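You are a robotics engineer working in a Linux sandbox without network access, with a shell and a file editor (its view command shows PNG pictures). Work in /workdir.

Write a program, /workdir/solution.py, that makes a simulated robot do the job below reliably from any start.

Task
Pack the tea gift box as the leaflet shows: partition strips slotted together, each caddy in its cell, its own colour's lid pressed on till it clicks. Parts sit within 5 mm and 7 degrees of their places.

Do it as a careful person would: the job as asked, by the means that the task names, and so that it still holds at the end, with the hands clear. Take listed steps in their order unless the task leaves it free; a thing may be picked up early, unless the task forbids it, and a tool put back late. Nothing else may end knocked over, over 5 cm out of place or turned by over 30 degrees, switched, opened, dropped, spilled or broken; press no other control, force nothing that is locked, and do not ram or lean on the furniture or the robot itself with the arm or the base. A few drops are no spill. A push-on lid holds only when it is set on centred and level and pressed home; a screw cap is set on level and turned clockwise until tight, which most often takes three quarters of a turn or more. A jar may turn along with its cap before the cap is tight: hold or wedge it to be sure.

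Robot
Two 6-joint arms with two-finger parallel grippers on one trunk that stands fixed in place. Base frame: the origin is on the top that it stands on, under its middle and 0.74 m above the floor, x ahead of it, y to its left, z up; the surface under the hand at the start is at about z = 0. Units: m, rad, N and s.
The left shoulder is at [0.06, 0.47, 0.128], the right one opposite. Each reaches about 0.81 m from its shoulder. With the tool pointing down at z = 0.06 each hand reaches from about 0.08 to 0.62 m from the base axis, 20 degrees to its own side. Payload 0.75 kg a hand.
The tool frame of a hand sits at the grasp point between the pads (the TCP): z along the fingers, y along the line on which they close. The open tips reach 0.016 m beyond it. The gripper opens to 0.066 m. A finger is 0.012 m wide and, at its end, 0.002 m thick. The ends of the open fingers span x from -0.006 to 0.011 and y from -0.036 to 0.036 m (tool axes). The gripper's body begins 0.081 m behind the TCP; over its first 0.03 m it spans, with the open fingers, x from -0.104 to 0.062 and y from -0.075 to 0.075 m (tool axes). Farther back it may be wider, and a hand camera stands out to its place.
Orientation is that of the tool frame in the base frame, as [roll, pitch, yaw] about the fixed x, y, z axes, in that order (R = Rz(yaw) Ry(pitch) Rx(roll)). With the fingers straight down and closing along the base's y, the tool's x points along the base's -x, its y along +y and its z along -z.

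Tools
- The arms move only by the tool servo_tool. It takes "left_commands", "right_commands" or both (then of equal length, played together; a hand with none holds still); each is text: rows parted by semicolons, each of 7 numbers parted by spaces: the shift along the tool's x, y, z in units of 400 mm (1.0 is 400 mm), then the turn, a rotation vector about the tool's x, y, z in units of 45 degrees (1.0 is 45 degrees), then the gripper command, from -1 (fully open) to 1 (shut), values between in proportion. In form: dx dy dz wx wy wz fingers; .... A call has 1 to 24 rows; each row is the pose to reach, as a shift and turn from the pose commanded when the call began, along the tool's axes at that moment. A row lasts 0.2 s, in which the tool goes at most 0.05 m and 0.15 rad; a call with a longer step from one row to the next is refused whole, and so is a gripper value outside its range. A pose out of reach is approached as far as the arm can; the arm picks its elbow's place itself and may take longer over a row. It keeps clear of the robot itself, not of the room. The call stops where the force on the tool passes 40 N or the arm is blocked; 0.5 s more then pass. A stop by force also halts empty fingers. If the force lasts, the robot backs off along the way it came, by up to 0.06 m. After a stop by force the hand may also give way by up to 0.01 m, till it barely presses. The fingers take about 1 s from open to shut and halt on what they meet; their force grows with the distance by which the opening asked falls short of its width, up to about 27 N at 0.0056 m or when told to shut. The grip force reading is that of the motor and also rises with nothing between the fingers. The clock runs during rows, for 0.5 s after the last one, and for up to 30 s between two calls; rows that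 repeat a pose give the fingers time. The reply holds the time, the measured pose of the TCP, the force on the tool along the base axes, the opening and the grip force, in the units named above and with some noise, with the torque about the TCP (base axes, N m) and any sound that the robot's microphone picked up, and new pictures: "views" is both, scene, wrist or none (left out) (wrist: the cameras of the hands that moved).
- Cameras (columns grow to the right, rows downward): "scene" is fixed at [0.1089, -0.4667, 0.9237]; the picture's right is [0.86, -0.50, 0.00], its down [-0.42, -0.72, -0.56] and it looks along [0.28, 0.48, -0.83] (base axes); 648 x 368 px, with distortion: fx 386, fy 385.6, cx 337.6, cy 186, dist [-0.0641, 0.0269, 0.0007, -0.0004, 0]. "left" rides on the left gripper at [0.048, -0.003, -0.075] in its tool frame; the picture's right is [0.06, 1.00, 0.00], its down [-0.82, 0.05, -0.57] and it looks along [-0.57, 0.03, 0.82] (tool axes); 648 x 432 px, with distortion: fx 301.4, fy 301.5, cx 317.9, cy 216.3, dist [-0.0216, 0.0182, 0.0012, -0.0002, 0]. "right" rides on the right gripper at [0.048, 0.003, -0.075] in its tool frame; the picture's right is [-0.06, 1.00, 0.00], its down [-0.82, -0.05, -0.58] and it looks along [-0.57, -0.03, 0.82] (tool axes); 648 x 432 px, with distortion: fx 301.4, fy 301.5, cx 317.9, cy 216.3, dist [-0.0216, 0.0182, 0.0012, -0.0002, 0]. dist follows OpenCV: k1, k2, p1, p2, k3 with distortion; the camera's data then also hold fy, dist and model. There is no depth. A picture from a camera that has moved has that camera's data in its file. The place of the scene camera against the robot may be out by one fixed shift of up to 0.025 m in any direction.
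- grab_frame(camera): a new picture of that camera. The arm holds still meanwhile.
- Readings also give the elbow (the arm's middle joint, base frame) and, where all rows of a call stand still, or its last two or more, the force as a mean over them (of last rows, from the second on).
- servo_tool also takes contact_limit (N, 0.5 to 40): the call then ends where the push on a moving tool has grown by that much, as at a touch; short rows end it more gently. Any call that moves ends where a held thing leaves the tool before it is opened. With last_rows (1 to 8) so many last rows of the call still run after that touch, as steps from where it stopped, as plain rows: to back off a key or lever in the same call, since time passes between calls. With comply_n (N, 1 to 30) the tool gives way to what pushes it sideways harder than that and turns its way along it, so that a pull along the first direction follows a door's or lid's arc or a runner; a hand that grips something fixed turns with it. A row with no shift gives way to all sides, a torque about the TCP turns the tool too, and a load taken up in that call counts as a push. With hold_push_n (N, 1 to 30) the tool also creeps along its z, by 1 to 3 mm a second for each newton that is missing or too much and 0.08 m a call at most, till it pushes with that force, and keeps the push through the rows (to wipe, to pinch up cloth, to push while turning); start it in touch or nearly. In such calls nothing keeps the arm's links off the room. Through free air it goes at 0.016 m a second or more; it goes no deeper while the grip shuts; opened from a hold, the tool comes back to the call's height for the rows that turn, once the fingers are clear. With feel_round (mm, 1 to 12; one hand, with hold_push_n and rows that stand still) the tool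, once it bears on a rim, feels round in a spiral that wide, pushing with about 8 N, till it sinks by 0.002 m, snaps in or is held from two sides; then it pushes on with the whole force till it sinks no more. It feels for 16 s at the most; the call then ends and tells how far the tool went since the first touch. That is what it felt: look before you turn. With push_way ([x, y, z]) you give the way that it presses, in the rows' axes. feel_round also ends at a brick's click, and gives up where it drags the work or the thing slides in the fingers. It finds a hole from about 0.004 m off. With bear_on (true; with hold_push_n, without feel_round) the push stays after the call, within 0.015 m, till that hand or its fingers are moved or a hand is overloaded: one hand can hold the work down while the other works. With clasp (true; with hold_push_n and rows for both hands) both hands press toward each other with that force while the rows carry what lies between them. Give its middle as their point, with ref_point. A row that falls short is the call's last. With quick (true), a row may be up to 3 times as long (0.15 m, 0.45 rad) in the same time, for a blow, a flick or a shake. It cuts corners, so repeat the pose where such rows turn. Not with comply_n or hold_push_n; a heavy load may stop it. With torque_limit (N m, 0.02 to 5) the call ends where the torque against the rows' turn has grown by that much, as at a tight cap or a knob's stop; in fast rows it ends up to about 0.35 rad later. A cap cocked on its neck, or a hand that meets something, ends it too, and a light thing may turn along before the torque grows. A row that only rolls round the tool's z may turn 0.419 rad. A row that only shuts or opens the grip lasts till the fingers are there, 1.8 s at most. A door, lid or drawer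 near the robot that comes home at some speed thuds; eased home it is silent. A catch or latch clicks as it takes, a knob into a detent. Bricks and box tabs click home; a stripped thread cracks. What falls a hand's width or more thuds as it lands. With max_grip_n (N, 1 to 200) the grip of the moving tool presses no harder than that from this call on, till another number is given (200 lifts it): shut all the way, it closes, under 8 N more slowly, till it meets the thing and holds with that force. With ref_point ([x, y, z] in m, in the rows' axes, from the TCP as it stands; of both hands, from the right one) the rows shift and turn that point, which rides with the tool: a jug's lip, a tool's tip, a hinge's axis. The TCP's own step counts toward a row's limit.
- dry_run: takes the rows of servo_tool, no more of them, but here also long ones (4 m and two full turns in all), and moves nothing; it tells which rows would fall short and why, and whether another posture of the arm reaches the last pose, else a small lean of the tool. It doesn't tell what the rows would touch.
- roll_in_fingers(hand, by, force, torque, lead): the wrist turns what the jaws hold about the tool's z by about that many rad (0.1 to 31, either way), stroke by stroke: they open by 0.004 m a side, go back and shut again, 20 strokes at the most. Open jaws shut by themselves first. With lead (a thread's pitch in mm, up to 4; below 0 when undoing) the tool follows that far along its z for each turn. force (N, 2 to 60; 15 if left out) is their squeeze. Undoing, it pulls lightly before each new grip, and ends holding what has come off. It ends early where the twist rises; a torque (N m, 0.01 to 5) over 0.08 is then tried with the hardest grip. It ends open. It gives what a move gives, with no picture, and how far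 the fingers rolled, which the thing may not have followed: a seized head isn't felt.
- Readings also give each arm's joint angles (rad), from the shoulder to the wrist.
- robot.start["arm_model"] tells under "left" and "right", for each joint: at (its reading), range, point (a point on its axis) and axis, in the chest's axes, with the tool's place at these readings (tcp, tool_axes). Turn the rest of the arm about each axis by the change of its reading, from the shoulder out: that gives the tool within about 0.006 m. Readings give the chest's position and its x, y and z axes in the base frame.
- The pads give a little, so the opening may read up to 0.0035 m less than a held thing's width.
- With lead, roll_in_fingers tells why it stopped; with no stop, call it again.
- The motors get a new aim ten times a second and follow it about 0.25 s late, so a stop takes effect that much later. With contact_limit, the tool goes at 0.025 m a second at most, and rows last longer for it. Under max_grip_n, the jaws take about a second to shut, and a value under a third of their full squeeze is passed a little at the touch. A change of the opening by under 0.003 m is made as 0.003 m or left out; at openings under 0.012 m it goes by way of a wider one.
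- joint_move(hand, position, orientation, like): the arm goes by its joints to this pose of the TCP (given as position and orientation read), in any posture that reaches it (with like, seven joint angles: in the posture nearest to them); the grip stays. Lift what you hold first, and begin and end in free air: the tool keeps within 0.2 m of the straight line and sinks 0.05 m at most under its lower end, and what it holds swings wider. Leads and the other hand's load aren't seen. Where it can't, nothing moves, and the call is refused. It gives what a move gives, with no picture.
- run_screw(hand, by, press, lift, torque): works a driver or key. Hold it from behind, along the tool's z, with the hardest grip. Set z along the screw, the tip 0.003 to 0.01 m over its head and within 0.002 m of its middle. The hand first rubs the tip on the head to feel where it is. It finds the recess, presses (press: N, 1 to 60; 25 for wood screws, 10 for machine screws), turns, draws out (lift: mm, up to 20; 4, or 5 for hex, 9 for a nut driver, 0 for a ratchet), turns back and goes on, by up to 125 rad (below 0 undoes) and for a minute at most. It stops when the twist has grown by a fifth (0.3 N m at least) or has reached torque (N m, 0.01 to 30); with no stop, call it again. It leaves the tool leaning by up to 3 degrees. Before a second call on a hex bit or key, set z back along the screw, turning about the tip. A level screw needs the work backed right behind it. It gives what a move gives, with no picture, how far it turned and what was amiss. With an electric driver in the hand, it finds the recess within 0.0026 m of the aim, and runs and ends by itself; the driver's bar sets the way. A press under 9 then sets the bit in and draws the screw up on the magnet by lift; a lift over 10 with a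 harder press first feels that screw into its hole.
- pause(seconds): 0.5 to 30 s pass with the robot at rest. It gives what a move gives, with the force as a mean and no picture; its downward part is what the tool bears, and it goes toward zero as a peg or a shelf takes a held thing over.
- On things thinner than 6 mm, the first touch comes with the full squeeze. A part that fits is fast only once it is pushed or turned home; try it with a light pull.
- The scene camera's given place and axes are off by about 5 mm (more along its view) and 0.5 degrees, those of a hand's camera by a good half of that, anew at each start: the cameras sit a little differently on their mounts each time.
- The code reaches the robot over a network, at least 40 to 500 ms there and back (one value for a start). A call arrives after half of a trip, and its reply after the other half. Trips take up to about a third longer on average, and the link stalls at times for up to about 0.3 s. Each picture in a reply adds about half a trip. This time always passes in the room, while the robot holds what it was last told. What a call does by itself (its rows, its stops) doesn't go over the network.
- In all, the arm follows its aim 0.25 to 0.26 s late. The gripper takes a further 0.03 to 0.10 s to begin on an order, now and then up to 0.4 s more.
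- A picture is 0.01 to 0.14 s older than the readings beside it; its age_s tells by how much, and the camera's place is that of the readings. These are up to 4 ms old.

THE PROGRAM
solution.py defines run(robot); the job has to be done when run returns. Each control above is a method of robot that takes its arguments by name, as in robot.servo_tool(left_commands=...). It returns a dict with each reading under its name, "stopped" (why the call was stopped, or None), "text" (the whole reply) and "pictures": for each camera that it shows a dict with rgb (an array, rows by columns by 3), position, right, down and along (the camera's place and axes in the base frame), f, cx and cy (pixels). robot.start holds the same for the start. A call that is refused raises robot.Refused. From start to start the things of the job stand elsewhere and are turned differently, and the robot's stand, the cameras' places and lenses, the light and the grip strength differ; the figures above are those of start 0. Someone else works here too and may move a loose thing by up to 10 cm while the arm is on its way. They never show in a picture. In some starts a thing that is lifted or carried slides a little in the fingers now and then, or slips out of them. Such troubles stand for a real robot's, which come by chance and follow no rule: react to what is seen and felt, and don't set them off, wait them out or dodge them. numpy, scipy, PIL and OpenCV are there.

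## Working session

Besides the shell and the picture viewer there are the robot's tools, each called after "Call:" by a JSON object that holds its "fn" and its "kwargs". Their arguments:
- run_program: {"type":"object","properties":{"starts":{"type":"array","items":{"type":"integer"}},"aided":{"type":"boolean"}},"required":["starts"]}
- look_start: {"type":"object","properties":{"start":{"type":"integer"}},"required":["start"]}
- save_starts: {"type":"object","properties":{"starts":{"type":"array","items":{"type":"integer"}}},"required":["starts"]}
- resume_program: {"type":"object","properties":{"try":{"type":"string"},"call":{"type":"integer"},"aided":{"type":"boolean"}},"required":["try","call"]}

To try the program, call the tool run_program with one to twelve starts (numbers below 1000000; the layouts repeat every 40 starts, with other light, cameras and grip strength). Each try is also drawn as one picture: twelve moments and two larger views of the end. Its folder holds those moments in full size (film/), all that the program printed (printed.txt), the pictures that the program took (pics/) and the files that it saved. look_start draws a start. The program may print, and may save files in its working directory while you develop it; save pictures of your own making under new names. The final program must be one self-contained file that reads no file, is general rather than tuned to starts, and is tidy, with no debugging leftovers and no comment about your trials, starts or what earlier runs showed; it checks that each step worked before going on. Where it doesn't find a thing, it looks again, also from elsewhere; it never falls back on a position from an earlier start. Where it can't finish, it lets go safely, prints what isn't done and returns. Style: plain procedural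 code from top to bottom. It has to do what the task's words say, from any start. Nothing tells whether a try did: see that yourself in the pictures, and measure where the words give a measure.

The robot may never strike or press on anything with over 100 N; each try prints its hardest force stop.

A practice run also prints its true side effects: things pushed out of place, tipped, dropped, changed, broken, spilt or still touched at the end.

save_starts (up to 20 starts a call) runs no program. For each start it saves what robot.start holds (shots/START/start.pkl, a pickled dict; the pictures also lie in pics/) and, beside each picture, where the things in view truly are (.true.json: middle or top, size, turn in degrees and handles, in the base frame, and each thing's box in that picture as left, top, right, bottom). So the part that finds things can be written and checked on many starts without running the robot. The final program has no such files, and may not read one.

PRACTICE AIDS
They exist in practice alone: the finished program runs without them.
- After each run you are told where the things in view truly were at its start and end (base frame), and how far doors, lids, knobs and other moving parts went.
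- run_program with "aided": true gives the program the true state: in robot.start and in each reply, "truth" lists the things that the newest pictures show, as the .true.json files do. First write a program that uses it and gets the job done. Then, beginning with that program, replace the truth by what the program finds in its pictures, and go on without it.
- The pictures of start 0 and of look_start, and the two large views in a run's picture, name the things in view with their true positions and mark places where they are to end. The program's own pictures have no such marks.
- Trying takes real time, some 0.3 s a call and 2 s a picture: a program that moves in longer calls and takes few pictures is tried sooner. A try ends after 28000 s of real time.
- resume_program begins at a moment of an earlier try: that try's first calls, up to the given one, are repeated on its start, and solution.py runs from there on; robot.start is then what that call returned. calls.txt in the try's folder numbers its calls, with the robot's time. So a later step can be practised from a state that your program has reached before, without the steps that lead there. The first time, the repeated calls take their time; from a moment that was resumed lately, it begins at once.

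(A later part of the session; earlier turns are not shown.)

```bash
cd /workdir/dev; cat s/70_plan.py s/90_main.py
```

```text
# ---------------------------------------------------------------- planning

def stand_pose(arm, stand):
    x, y, z, heading, lean = stand
    return pointing(np.array([x, arm.side * y, z]) - SHOULDER[arm.name] + arm.errors[13:16], arm.side * heading * DEG, lean * DEG)


def solids(world, *without):
    """All that may hide something or be in the way, but for the table and the mat."""
    things = [thing for thing in world.things if thing.pose is not None and not any(thing is other for other in without)]
    return world.fixed + box_walls(world.box) + [solid_of(thing) for thing in things]


def loose_parts(world):
    return [thing for thing in world.things if thing.pose is not None and not thing.done and not is_strip(thing)]


def hiders(world, thing):
    """What may hide a part; a lid is not hidden by the caddy that it covers."""
    return solids(world, thing, part(world, "caddy", thing.colour) if thing.kind == "lid" else None)


def hand_points(width):
    """Points on the outside of the fingers, of the gripper's body and of its camera."""
    back, across, outer, side = np.meshgrid(np.array([0, 6, 13, 21, 30, 40, 51, 63, 80]) * MM, [-1, 0, 1], [0, 1], [-1, 1])
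    taper = np.minimum(back, 0.063)
    fingers = np.stack([PAD[0] + across * (0.0052 + (0.17 + 0.17 * outer) * taper),
                        side * (width / 2 + outer * (0.0025 + 0.42 * taper)), TIP - back], -1)
    body = np.stack(np.meshgrid(np.linspace(-0.106, 0.064, 7), np.linspace(-0.077, 0.077, 6), [-0.078, -0.14]), -1)
    return np.r_[fingers.reshape(-1, 3), body.reshape(-1, 3), [[0.067, y, -0.062] for y in (-0.022, 0, 0.022)]]


def part_points(thing):
    """Points on the rims of a part, in its own frame."""
    a, b, c = HALF[thing.kind]
    if is_strip(thing):
        return np.stack(np.meshgrid([-a, a], np.linspace(-b, b, 9), [-c, c]), -1).reshape(-1, 3)
    return np.concatenate([arc(a, height, np.arange(12) * np.pi / 6, ANY)[:, :3] for height in (-c, c)])


def clearance(poses, points, obstacles):
    """How far points that ride with the poses stay from the obstacles, the mat and the table (up to 30 mm)."""
    points = apply(poses, points)
    nearest = np.minimum(points[..., 2] - np.where(off_mat(points)[0] < 0.003, MAT_TOP, 0), 0.03)
    for pose, half, is_round in obstacles:
        reach = np.abs(pose[:3, :3]) @ half + 0.03
        near = np.all(np.abs(points - pose[:3, 3]) < reach, axis=-1)
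        nearest[near] = np.minimum(nearest[near], distance_to([(pose, half, is_round)], points[near]))
    return nearest.min(-1)


def grasps_of(thing):
    """Tool poses in a part's frame, by way of holding and by heading; the part looks the same from each heading."""
    lean, ahead, above = np.transpose(GRASPS[thing.kind])
    ways = pointing(np.c_[ahead, 0 * ahead, above] * MM, 0.0, lean * DEG) @ frame(-PAD)
    headings = np.array([-90, 90]) if is_strip(thing) else np.arange(24) * 15
    return frame(turn=about(2, headings * DEG)) @ ways[:, None]


def headroom(thing, pose):
    """How far a part at this pose has to rise to be carried over the others."""
    return max(CARRY_HEIGHT - apply(pose, part_points(thing))[:, 2].min(), 0.025)


def viewpoint(tool, lift):
    """A tool pose raised, and drawn back as far as it leans, so that its camera still sees what it points at."""
    return shifted(tool, lift * (Z + np.maximum(-tool[..., 2, :1], 0) * unit(tool[..., :3, 0] * [1, 1, 0])))


def grasp_costs(arm, thing, pose, obstacles, needed):
    """How awkward each grasp of a part at this pose is for an arm; inf where it leaves less room than is needed."""
    tools = pose @ grasps_of(thing)
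    tilt, roll = np.arccos(np.clip(-tools[..., 2, 2], -1, 1)), np.arcsin(np.abs(tools[..., 2, 1]).clip(0, 1))
    cost = (tilt / 0.6) ** 2 + (roll / 0.15) ** 2 + (norm((tools - pose)[..., :2, 3], axis=-1) / 0.03) ** 2
    for snag in arm.snags:
        cost += 6 * np.exp(-norm(gap(snag, tools) / np.repeat([0.03, 0.4], 3), axis=-1) ** 2)
    possible = (tilt < (32 if in_box(pose[:3, 3]) else 72) * DEG) & (roll < 32 * DEG)
    stops = np.stack([tools, viewpoint(tools, VIEW_HEIGHT), raised(tools, headroom(thing, pose))])
    possible[possible] = in_reach(arm, stops[:, possible]).all(0)
    q = joints_for(arm, stops[:, possible])
    strain = 10 * np.maximum(0.75 - q[..., 2], 0) ** 2 + 10 * np.maximum(0.6 - q[..., 4], 0) ** 2 \
        + (q[..., 3] / 2.5) ** 2 + (q[..., 5] / 2.8) ** 4 + 25 * np.maximum(1 - body_room(q) / 0.03, 0) ** 2
    room = clearance(raised(stops[:2, possible], 3 * MM), hand_points(SPREAD_FINGERS[thing.kind]), obstacles).min(0)
    cost[possible] += np.where(room > needed, strain.max(0) + 12 * np.maximum(1 - room / 0.008, 0) ** 2, np.inf)
    return np.where(possible, cost, np.inf)


def stages_for(world, thing):
    """Free places where a part can be set down to be taken anew; a lying caddy may also be laid there."""
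    x, y = np.meshgrid(np.arange(-0.25, 0.1, 0.05), np.arange(-0.35, 0.36, 0.05))
    spots = np.stack([x, y, 0 * x], -1).reshape(-1, 3)
    spots = spots[(distance_to(solids(world, thing), spots + 0.01 * Z) > 0.042) & (np.abs(off_mat(spots)[0]) > 0.028)]
    radius, _, half = HALF[thing.kind]
    stages = [frame(spots + (ground(spots) + half)[:, None] * Z)]
    if thing.pose[2, 2] < 0.5 and thing.kind == "caddy":
        roomy = spots[np.argsort(norm(spots - thing.pose[:3, 3], axis=1) - 3 * np.minimum(
            distance_to(solids(world, thing), spots), np.abs(off_mat(spots)[0]) + 0.04))[:5]]
        stages += [with_axis(roomy + (ground(roomy) + radius)[:, None] * Z, heading, 90 * DEG)
                   for heading in np.arange(8) * 45 * DEG]
    return np.concatenate(stages)


def plan_move(world, thing, goal, needed=2 * MM):
    """The first move on a part's easiest way to the goal: the arm, its grasp and the part's next pose; or None."""
    obstacles, grasps = solids(world, thing), grasps_of(thing)

    def costs_at(poses):
        return np.array([[grasp_costs(arm, thing, pose, obstacles, needed) for arm in world.arms] for pose in poses])

    poses = np.array([thing.pose, goal])
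    costs = costs_at(poses)
    for _ in range(24 * np.isfinite(costs[0]).any()):
        if len(poses) == 2 and costs.min(-1).sum(0).min() > 8 and not is_strip(thing):
            stages = stages_for(world, thing)
            poses, costs = np.r_[poses, stages], np.r_[costs, costs_at(stages)]
        easiest = costs.min(-1).reshape(len(poses), -1)
        distance = norm(poses[:, None, :3, 3] - poses[None, :, :3, 3], axis=-1)
        moves = easiest[:, None] + easiest[None] + 5 + 5 * distance[..., None]
        onward = np.where(np.arange(len(poses)) == 1, 0, np.inf)
        for _ in range(3):
            onward = np.minimum(onward, (moves.min(-1) + onward).min(1))
        total = moves[0] + onward[:, None]
        if not np.isfinite(total.min()):
            break
        stop, hand, way = np.unravel_index(np.argmin(total), costs.shape[:3])
        arm, (first, last) = world.arms[hand], np.argmin(costs[[0, stop], hand, way], axis=-1)
        grasp, leaving = grasps[way, first], poses[stop] @ grasps[way, last]
        lifted = raised(thing.pose @ grasp, headroom(thing, thing.pose))
        if not plan_route(world, arm, stand_pose(arm, REST_STAND), viewpoint(thing.pose @ grasp, VIEW_HEIGHT)):
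            costs[0, hand, way, first] = np.inf
        elif not plan_route(world, arm, lifted, raised(leaving, headroom(thing, poses[stop])), thing, inv(grasp)):
            costs[stop, hand, way, last] = np.inf
            costs[0, hand, way] += 1
        else:
            return Record(thing=thing, arm=arm, grasp=grasp, stop=leaving @ inv(grasp))
    return None


def plan_clearing(world, thing):
    """A move that takes the nearest loose neighbour out of a part's way; or None."""
    def distance(pose, other):
        return norm((pose - other)[:2, 3])

    for other in sorted(loose_parts(world), key=lambda other: distance(other.pose, thing.pose)):
        if other is not thing and distance(other.pose, thing.pose) < 0.1:
            stages = [stage for stage in stages_for(world, other) if stage[2, 2] > 0.5 and distance(stage, thing.pose) > 0.12]
            stages.sort(key=lambda stage: distance(stage, other.pose) - 2 * distance_to(solids(world, other), stage[:3, 3]))
            for stage in stages[:3]:
                plan = plan_move(world, other, stage)
                if plan:
                    return plan
    return None


def routes_between(arm, start, goal):
    """Ways from one tool pose to another, as lists of poses: straight, higher up, drawn back, or joint by joint."""
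    yield [goal]
    top = max(start[2, 3], goal[2, 3])
    lifted = [[raised(pose, top + lift - pose[2, 3]) for pose in (start, goal)] for lift in (0, 0.03, 0.06, 0.12)]
    for ends in lifted[:3]:
        yield ends + [goal]
    straight = between(arm, start, goal, 0.01)
    for lift in (0, 0.04):
        for back in (0.05, 0.1, 0.2, -0.05):
            yield [shifted(straight[len(straight) // 2], np.array([-back, 0, lift])), goal]
    for ends in [[start, goal]] + lifted:
        yield list(true_pose(arm.errors, np.linspace(*joints_for(arm, np.array(ends)), 12))) + [goal]


def plan_route(world, arm, start, goal, load=None, grip=None):
    """Poses that lead the hand and its load to a goal, in reach and as clear of everything as may be."""
    points = hand_points(2 * HALF[load.kind][0] if load else FULL_OPENING)
    if load:
        points = np.r_[points, apply(grip, part_points(load))]
    best = (-0.008, None)
    for route in routes_between(arm, start, goal):
        poses = np.concatenate([start[None]] + [between(arm, a, b, 0.012) for a, b in zip([start] + route, route)])
        q = joints_for(arm, poses)
        if in_reach(arm, poses[3:]).all() and np.abs(np.diff(q, axis=0)).max() < 0.2:
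            room = np.minimum(clearance(poses, points, solids(world, load)), body_room(q) - 0.01)
            gain = 0.0005 * np.arange(len(room))
            margin = (room - np.minimum(0.015, np.minimum(room[0] + gain, room[-1] + gain[::-1]))).min()
            best = max(best, (margin, route), key=lambda found: found[0])
            if margin > -MM:
                break
    return best[1]


# ---------------------------------------------------------------- the job

def make_world(robot):
    strips = [(kind, "card", frame([x, 0, MAT_TOP + HALF[kind][2]])) for kind in HOLDERS for x in HOLDERS[kind]]
    rounds = [(kind, colour, None) for kind in ("caddy", "lid") for colour in PAINT]
    things = [Record(kind=kind, colour=colour, pose=pose, last_seen=np.eye(4), searches=0, clicked=False, done=False)
              for kind, colour, pose in strips + rounds]
    return Record(arms=[make_arm(robot, name) for name in SHOULDER], things=things, fixed=holder_blocks(), box=np.eye(4))


def part(world, kind, colour):
    return next(thing for thing in world.things if (thing.kind, thing.colour) == (kind, colour))


def steps_of(world):
    """The parts in the order of the leaflet's steps; each is given its place in the box."""
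    height = FLOOR + HALF["long strip"][2]
    places = [frame(height * Z)] + [frame([0, y * PITCH, height], about(2, 90 * DEG)) for y in (0, 1, -1)]
    steps = [thing for thing in world.things if is_strip(thing)]
    for x, colours in ((PITCH / 2, world.layout[:4]), (-PITCH / 2, world.layout[4:])):
        for kind, above in (("caddy", 0), ("lid", LID_SEAT)):
            steps += [part(world, kind, colour) for colour in colours]
            places += [frame([x, (1.5 - k) * PITCH, FLOOR + HALF["caddy"][2] + above]) for k in range(4)]
    for thing, place in zip(steps, places):
        thing.place = place
    return steps


def can_begin(world, thing, earlier):
    """A step needs all strips before it, and a lid needs its caddy."""
    return all(other.done for other in earlier if is_strip(other) or other.colour == thing.colour)


def withdraw(world):
    """Put down whatever is held and park both hands."""
    for arm in world.arms:
        try:
            clear_hands(world)
            go(world, arm, stand_pose(arm, REST_STAND))
        except (Trouble, arm.robot.Refused) as trouble:
            print(f"The {arm.name} hand could not be parked: {trouble}")
            if arm.held:
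                descend(arm, raised(tool_pose(arm), -tool_pose(arm)[2, 3]), 0.0)
                let_go(arm, None)


def run(robot):
    world = make_world(robot)
    try:
        survey(world)
        steps = steps_of(world)
        for count, thing in enumerate(steps):
            if can_begin(world, thing, steps[:count]):
                bring(world, thing)
    except (Trouble, Hopeless, robot.Refused) as trouble:
        print(f"Cannot go on: {trouble}")
    withdraw(world)
    undone = [f"{thing.colour} {thing.kind}" for thing in world.things if not thing.done]
    print("Not done: " + ", ".join(undone) if undone else "The box is packed.")
```

```bash
cd /workdir/dev; cat s/80_work.py
```

```text
# ---------------------------------------------------------------- looking

def newest_view(arm):
    if arm.name not in (arm.reply.get("pictures") or {}):
        take(arm, arm.robot.grab_frame(camera=arm.name))
    return make_view(arm, arm.reply)


def lose(thing):
    """Mark a part as one that has to be searched for."""
    thing.pose, thing.last_seen = None, thing.pose


def look(world, arm):
    """Take in the hand's newest picture: where its load sits in the fingers, and where the hand really is."""
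    view = newest_view(arm)
    place_view(arm, view)
    if arm.held:
        find_grip(arm, view)
    view.registered = register(arm, view, world.box, solids(world, arm.held))
    arm.bias = gap(view.camera @ inv(arm.mount), true_pose(arm.errors, view.q))
    if view.registered and norm(view.camera[:2, 3] - world.box[:2, 3]) < 0.2:
        track_box(world, view, solids(world, arm.held))
    return view


def track_box(world, view, hiders):
    """The box stands loose on the mat: follow it, and with it what it holds."""
    fit = align([view], box_outline, world.box, loosely([MM, MM, 0.01 * MM], [1e-4, 1e-4, 0.4 * DEG]), (5, 3, 2), hiders)
    note("box", fit.count, fit.share, gap(fit.pose, np.eye(4))[[0, 1, 5]] / [MM, MM, DEG])
    if fit.count > 30 and fit.share > 0.5:
        for thing in world.things:
            if thing.pose is not None and in_box(thing.pose[:3, 3]):
                thing.pose = fit.pose @ inv(world.box) @ thing.pose
        world.box = fit.pose


def find_grip(arm, view):
    """Fit the held part's pose in the tool frame, and mask the part out of the view."""
    thing, grip, pads = arm.held, arm.grip, frame(PAD)
    own = Record(**{**vars(view), "camera": arm.mount})
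    if not is_strip(thing):
        steady, slid = (align([own], partial(seen_from, inv(pads) @ grip, partial(outline_of, thing)), pads,
                              loosely([shift, 0.3 * MM, shift], [0.4 * DEG, turn, 0.4 * DEG]), reaches)
                        for shift, turn, reaches in ((0.5 * MM, 0.6 * DEG, (6, 4, 3, 2)), (3 * MM, 5 * DEG, (24, 16, 11, 7, 4, 3, 2))))
        arm.grip = (slid if slid.share > steady.share + 0.12 else steady).pose @ inv(pads) @ grip
        note("grip", steady.count, steady.share, slid.share, gap(arm.grip, grip) / [MM, MM, MM, DEG, DEG, DEG], gap(slid.pose, pads) / [MM, MM, MM, DEG, DEG, DEG])
    points = apply(arm.grip, part_points(thing))
    pixels, depth = project(own, points)
    mask = np.zeros(view.free.shape, np.uint8)
    cv2.fillConvexPoly(mask, cv2.convexHull(np.int32(pixels[depth > 0.02])), 1)
    view.free = view.free & (cv2.dilate(mask, np.ones((13, 13), np.uint8)) == 0)


def calibrate(world, arm):
    """Take an arm's pictures of the whole table and learn its errors from them. Gives the views."""
    views = []
    for stand in BOX_STANDS + TABLE_STANDS:
        move(arm, stand_pose(arm, stand), step=0.04, look=True)
        views.append(newest_view(arm))
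        reset_command(arm)
    move(arm, stand_pose(arm, REST_STAND))
    find_mount(arm, views[:len(BOX_STANDS)])
    for first in views:
        place_view(arm, first)
        box = find_box(first)
        if box is not None:
            break
    else:
        raise Hopeless("the box was not found")
    centre_on(arm, box)
    for view in [first] + views + views:
        register(arm, view, world.box, solids(world))
    if len(arm.sightings) < 4:
        raise Hopeless(f"the {arm.name} hand could not tell where it is")
    balance(arm, views)
    note("calibrated", arm.name, len(arm.sightings))
    return views


def survey(world):
    """Calibrate both arms, read the leaflet and find all parts; those not found are searched for later."""
    for arm in world.arms:
        reset_command(arm)
        move(arm, stand_pose(arm, REST_STAND))
    views = [view for arm in world.arms for view in calibrate(world, arm)]
    world.layout, sure, leaflet = read_leaflet(views)
    for arm, stand in product(world.arms, LEAFLET_STANDS):
        if sure < 0.3:
            travel(world, arm, stand_pose(arm, stand), look=True)
            views.append(look(world, arm))
            world.layout, sure, leaflet = read_leaflet(views)
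    note("leaflet", sure, "".join(colour[:3] for colour in world.layout), leaflet[0][1, 3])
    if sure < 0.1:
        raise Hopeless("the leaflet could not be read")
    left, right = (arm.errors[13:16] * [1, 1, 0] for arm in world.arms)
    world.fixed += [leaflet, (frame(left), ARM_BASE, True), (frame(right), ARM_BASE, True),
                    (frame((left + right) / 2 - SHOULDER["left"][0] * X), POST, True)]
    for thing in filter(is_strip, world.things):
        fit = measure_strip(thing, thing.pose, views, solids(world, thing))
        note(thing.kind, fit.score, gap(fit.pose, thing.pose) / [MM, MM, MM, DEG, DEG, DEG])
        thing.pose = fit.pose
    locate([thing for thing in world.things if thing.pose is None], views, solids(world))
    note("found", [(t.kind[0] + t.colour, round(float(t.score), 2) if t.pose is not None else None) for t in world.things[4:]])


def review(world, things, views):
    """Bring resting parts' poses up to date where the views show them; a part that has gone gets None."""
    for thing in things:
        fit = refine(thing, thing.pose, views, hiders(world, thing), (9, 6, 4, 3, 2))
        if fit.score > 0.4 and norm(gap(fit.pose, thing.pose)[:3]) > 3 * MM:
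            note("moved", thing.kind, thing.colour, fit.score, gap(fit.pose, thing.pose) / [MM, MM, MM, DEG, DEG, DEG])
            thing.pose = fit.pose
        elif fit.score < 0.15 and fit.count > 45 and paint_match(thing, thing.pose[None], views, hiders(world, thing))[1] > 0.7:
            note("gone", thing.kind, thing.colour, fit.score, fit.count)
            lose(thing)


def search_for(world, thing):
    """Look for a part, first where it was last seen, then around there, then over the whole table."""
    views, spot = [], thing.last_seen[:3, 3]
    for arm in sorted(world.arms, key=lambda arm: norm(arm.errors[13:16] - spot)):
        spread_fingers(arm, FULL_OPENING)
        stands = [stand_pose(arm, stand) for stand in BOX_STANDS + TABLE_STANDS]
        stands.sort(key=lambda pose: norm((pose[:3, 3] + pose[:3, 2] * pose[2, 3] - spot)[:2]))
        for count, stand in enumerate(stands, 1):
            travel(world, arm, stand, look=True)
            views.append(look(world, arm))
            if is_strip(thing):
                fit = measure_strip(thing, thing.last_seen, views, solids(world))
                found = count > 3 and fit.score > 0.3
            else:
                fit = refine_either_way(thing, thing.last_seen, views, hiders(world, thing), (9, 6, 4, 3, 2))
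                found = count > 1 and fit.score > 0.55
            if found:
                thing.pose = fit.pose
                return
            if count in (4, 8, len(stands)):
                review(world, loose_parts(world), views)
                missing = [other for other in world.things if other.pose is None and not is_strip(other)]
                locate(missing, views, solids(world))
                note("search", [(t.kind, t.colour, (float(t.score), t.pose[:3, 3] / MM, t.pose[:3, 2]) if t.pose is not None else None) for t in missing])
                if thing.pose is not None and (thing.score > 0.5 or count > 4):
                    return
                thing.pose = None
    raise Trouble(f"the {thing.colour} {thing.kind} was not found")


# ---------------------------------------------------------------- handling

def go(world, arm, goal, look=False):
    """Take an arm through free air to a pose, if need be by way of its place of rest."""
    reset_command(arm)
    start, rest, load = true_pose(arm.errors, arm.aim), stand_pose(arm, REST_STAND), (arm.held, arm.grip)
    route = plan_route(world, arm, start, goal, *load)
    if route is None:
        halves = [plan_route(world, arm, *ends, *load) for ends in ((start, rest), (rest, goal))]
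        if None in halves:
            raise Trouble("the way is not free")
        route = halves[0] + halves[1]
    if not move(arm, *route, step=0.025 if arm.held else 0.035, look=look):
        raise Trouble("the arm was stopped on its way")


def travel(world, arm, goal, look=False):
    """Take an arm to a pose, after parking the other one."""
    for other in world.arms:
        rest = stand_pose(other, REST_STAND)
        if other is not arm and norm(gap(rest, tool_pose(other))[:3]) > 0.02:
            go(world, other, rest)
    go(world, arm, goal, look)


def aimed(arm, pose):
    """The pose to ask for, given how far the hand was last seen to be from where it was thought to be."""
    return nudged(pose, -arm.bias)


def sight(world, arm, thing):
    """Look at a resting part and bring its pose up to date. Gives the view."""
    view = look(world, arm)
    if is_strip(thing):
        fit = find_cut_face(thing, thing.pose, view)
    else:
        fit = refine_either_way(thing, thing.pose, [view], hiders(world, thing), (14, 9, 6, 4, 3, 2), margin=0.1)
    note("sight", view.registered, arm.bias[:3] / MM, fit.count, fit.share, fit.score, gap(fit.pose, thing.pose) / [MM, MM, MM, DEG, DEG, DEG])
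    if fit.score > 0.2 or (fit.share > 0.55 and fit.count > 25):
        thing.pose = fit.pose
    elif not thing.done:
        lose(thing)
        raise Trouble("it is not where it was")
    if covers(world, thing):
        part(world, "caddy", thing.colour).pose[:2, 3] = thing.pose[:2, 3]
    return view


def covers(world, thing):
    """Whether this is a lid that sits on its caddy."""
    return thing.kind == "lid" and apart(thing.pose, raised(part(world, "caddy", thing.colour).pose, LID_SEAT)) < 0.009


def centred(thing, grip):
    """A part's pose in the tool frame once the pads have drawn it to their middle and squared it up."""
    axis = grip[:3, 0 if is_strip(thing) else 2]
    wanted = Y * np.sign(axis[1]) if is_strip(thing) else unit(axis * [1, 0, 1])
    return nudged(grip, np.r_[-grip[1, 3] * Y, np.cross(axis, wanted)])


def pick(world, arm, thing, grasp, wary):
    """Take a part and lift it."""
    planned = thing.pose
    spread_fingers(arm, SPREAD_FINGERS[thing.kind] if is_strip(thing) else FULL_OPENING)
    travel(world, arm, viewpoint(thing.pose @ grasp, VIEW_HEIGHT), look=True)
    view = sight(world, arm, thing)
    near = [other for other in loose_parts(world) if other is not thing and norm(gap(other.pose, planned)[:3]) < 0.11]
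    review(world, near if wary else [], [view])
    if any(other.pose is None for other in near) or apart(thing.pose, planned) > 0.007:
        raise Trouble("something has been moved")
    spread_fingers(arm, SPREAD_FINGERS[thing.kind])
    entry = apply(thing.pose, part_points(thing))[:, 2].max() - (thing.pose @ grasp @ frame(TIP * Z))[2, 3]
    move(arm, aimed(arm, raised(thing.pose @ grasp, entry + 0.014)), step=0.02, look=True)
    sight(world, arm, thing)
    if apart(thing.pose, planned) > 0.009:
        raise Trouble("it has been moved")
    if descend(arm, aimed(arm, thing.pose @ grasp), entry) > 4 * MM:
        raise Trouble("the fingers met something")
    set_fingers(arm, 0)
    note("width", opening(arm), arm.reply[arm.name + "_gripper_force"])
    if abs(opening(arm) + MM - 2 * HALF[thing.kind][0]) > min(4 * MM, HALF[thing.kind][0]):
        raise Trouble("the fingers missed it")
    arm.held, arm.grip = thing, centred(thing, inv(nudged(tool_pose(arm), arm.bias)) @ thing.pose)
    note("GRIP", arm.name, thing.kind, thing.colour, list(np.round(arm.grip.ravel(), 5).tolist()))
    rise(arm, headroom(thing, thing.pose), 0.012)


def seat_of(world, thing):
    """The pose at which a part belongs; a loose lid belongs on its caddy, wherever in its cell that stands."""
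    seat = world.box @ thing.place
    if thing.kind == "lid" and not thing.clicked:
        seat[:2, 3] = part(world, "caddy", thing.colour).pose[:2, 3]
    return seat


def set_down(world, arm, goal):
    """Set the held part down on the table."""
    travel(world, arm, raised(goal @ inv(arm.grip), headroom(arm.held, goal)))
    entry = 0.012 if is_strip(arm.held) else 0.0
    move(arm, aimed(arm, raised(goal, entry + 0.014) @ inv(arm.grip)), step=0.015, look=True)
    look(world, arm)
    descend(arm, aimed(arm, goal @ inv(arm.grip)), entry)
    let_go(arm, goal)


def insert(world, arm, goal):
    """Put the held part into its seat, turned as at this goal, and look how it sits."""
    thing, entry = arm.held, ENTRY[arm.held.kind]
    spin, arm.heard = frame(turn=(inv(seat_of(world, thing)) @ goal)[:3, :3]), ""
    travel(world, arm, raised(goal @ inv(arm.grip), headroom(thing, goal)))
    for aside in np.array([[0, 0, 0], [0, 0, 0], [1, 1, 0], [-1, -1, 0], [1, -1, 0], [-1, 1, 0]]) * MM:
        move(arm, aimed(arm, raised(goal, entry + 0.014) @ inv(arm.grip)), step=0.015, look=True)
        view = look(world, arm)
        note("put", view.registered, arm.bias / [MM, MM, MM, DEG, DEG, DEG])
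        goal = seat_of(world, thing) @ spin
        short = descend(arm, aimed(arm, shifted(goal, aside) @ inv(arm.grip)), entry)
        if short < max(entry / 4, 4 * MM) or "snap" in arm.heard:
            break
        note("JAM", short / MM)
        rise(arm, entry + 0.020 - short)
        reset_command(arm)
    else:
        raise Trouble("it does not go in")
    let_go(arm, goal)
    thing.clicked |= "snap" in arm.heard
    spread_fingers(arm, FULL_OPENING)
    move(arm, viewpoint(goal @ inv(arm.grip), VIEW_HEIGHT), step=0.02, look=True)
    sight(world, arm, thing)


def press(world, arm, lid):
    """Bear down on a lid with the fingertips, ever harder till it clicks."""
    turn = tool_pose(arm)[:3, :3]
    touch = aimed(arm, frame(lid.pose[:3, 3] + HALF["lid"][2] * Z - turn @ [0.006, 0, TIP], turn))
    spread_fingers(arm, 0.014)
    move(arm, raised(touch, 0.016), step=0.02)
    descend(arm, touch, 0.0)
    lever = gap(forward(arm.aim + 1e-5 * np.eye(6)), forward(arm.aim))[:, 2] / 1e-5
    for load in range(8, 52, 4):
        leads = -np.array([[load - 2], [load]]) * lever / STIFFNESS + arm.way * friction(arm.aim)
        free = play(arm, np.tile(arm.aim, (2, 1)), leads)
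        slid = gap(touch, tool_pose(arm))
        note("press", load, push(arm), slid / [MM, MM, MM, DEG, DEG, DEG], arm.heard)
        if not free or "snap" in arm.heard or push(arm) > 33 or norm(slid[:3]) > 0.008:
            break
        arm.aim = joints_for(arm, shifted(true_pose(arm.errors, arm.aim), slid[:3] * [0.5, 0.5, 0]))
    if free:
        play(arm, np.tile(arm.aim, (4, 1)), -np.linspace(load, 0, 5)[1:, None] * lever / STIFFNESS)
    lid.clicked = "snap" in arm.heard
    rise(arm, 0.025)
    spread_fingers(arm, FULL_OPENING)
    reset_command(arm)
    move(arm, viewpoint(touch, VIEW_HEIGHT - 0.012), step=0.02, look=True)
    sight(world, arm, lid)


def let_go(arm, pose):
    """Leave the held part at this pose: open the fingers a little and draw them up."""
    thing, arm.held = arm.held, None
    thing.pose = pose
    set_fingers(arm, 2 * HALF[thing.kind][0] + 0.011)
    rise(arm, 0.03, 0.008)
    reset_command(arm)


def clear_hands(world):
    """After trouble: take a part that is still held back to where it came from, and lift the hands clear."""
    for arm in world.arms:
        thing = arm.held
        if thing:
            rise(arm, headroom(thing, tool_pose(arm) @ arm.grip))
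            set_down(world, arm, thing.pose)
            lose(thing)
        if tool_pose(arm)[2, 3] < 0.12:
            set_fingers(arm, max(opening(arm), 0.012) + 0.008)
            rise(arm, 0.13 - tool_pose(arm)[2, 3])


def finished(world, thing):
    """Whether a part sits in its place, and a lid has clicked."""
    return apart(seat_of(world, thing), thing.pose) < 0.0045 and (thing.clicked or thing.kind != "lid")


def carry(world, plan, wary):
    """Make one move of a part: into its seat, or to a free place on the table."""
    thing, arm, grasp, stop = plan.thing, plan.arm, plan.grasp, plan.stop
    note("plan", thing.kind, thing.colour, arm.name, describe(thing.pose @ grasp), describe(stop @ grasp))
    arm.snags.append(thing.pose @ grasp)
    if in_box(stop[:3, 3]) and thing.kind == "lid" and not covers(world, thing):
        spread_fingers(arm, FULL_OPENING)
        travel(world, arm, viewpoint(stop @ grasp, VIEW_HEIGHT), look=True)
        sight(world, arm, part(world, "caddy", thing.colour))
    pick(world, arm, thing, grasp, wary)
    arm.snags[-1] = stop @ grasp
    if not in_box(stop[:3, 3]):
        set_down(world, arm, stop)
    else:
        insert(world, arm, stop)
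        if covers(world, thing) and not thing.clicked:
            press(world, arm, thing)
        if not finished(world, thing):
            raise Trouble("it does not sit right")
    arm.snags.pop()


def bring(world, thing):
    """Bring a part to its place, and try again after trouble. Gives up after too many tries."""
    troubles = 0
    for arm in world.arms:
        arm.snags = []
    for _ in range(14):
        try:
            if troubles:
                clear_hands(world)
            for other in world.things:
                if other.pose is None and (other is thing or other.searches < 2):
                    other.searches += 1
                    search_for(world, other)
            thing.done = finished(world, thing)
            if thing.done or troubles > 5:
                return
            seat = seat_of(world, thing)
            plan = plan_move(world, thing, seat) or plan_clearing(world, thing) or plan_move(world, thing, seat, -3 * MM)
            if plan is None:
                lose(thing)
                raise Trouble("no hand can take it there")
            carry(world, plan, wary=troubles == 0)
        except (Trouble, world.arms[0].robot.Refused) as trouble:
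            print(f"{thing.colour} {thing.kind}: {trouble}")
            note("TROUBLE", trouble)
            troubles += 1
            if thing.pose is None and thing.searches > 4:
                return
```

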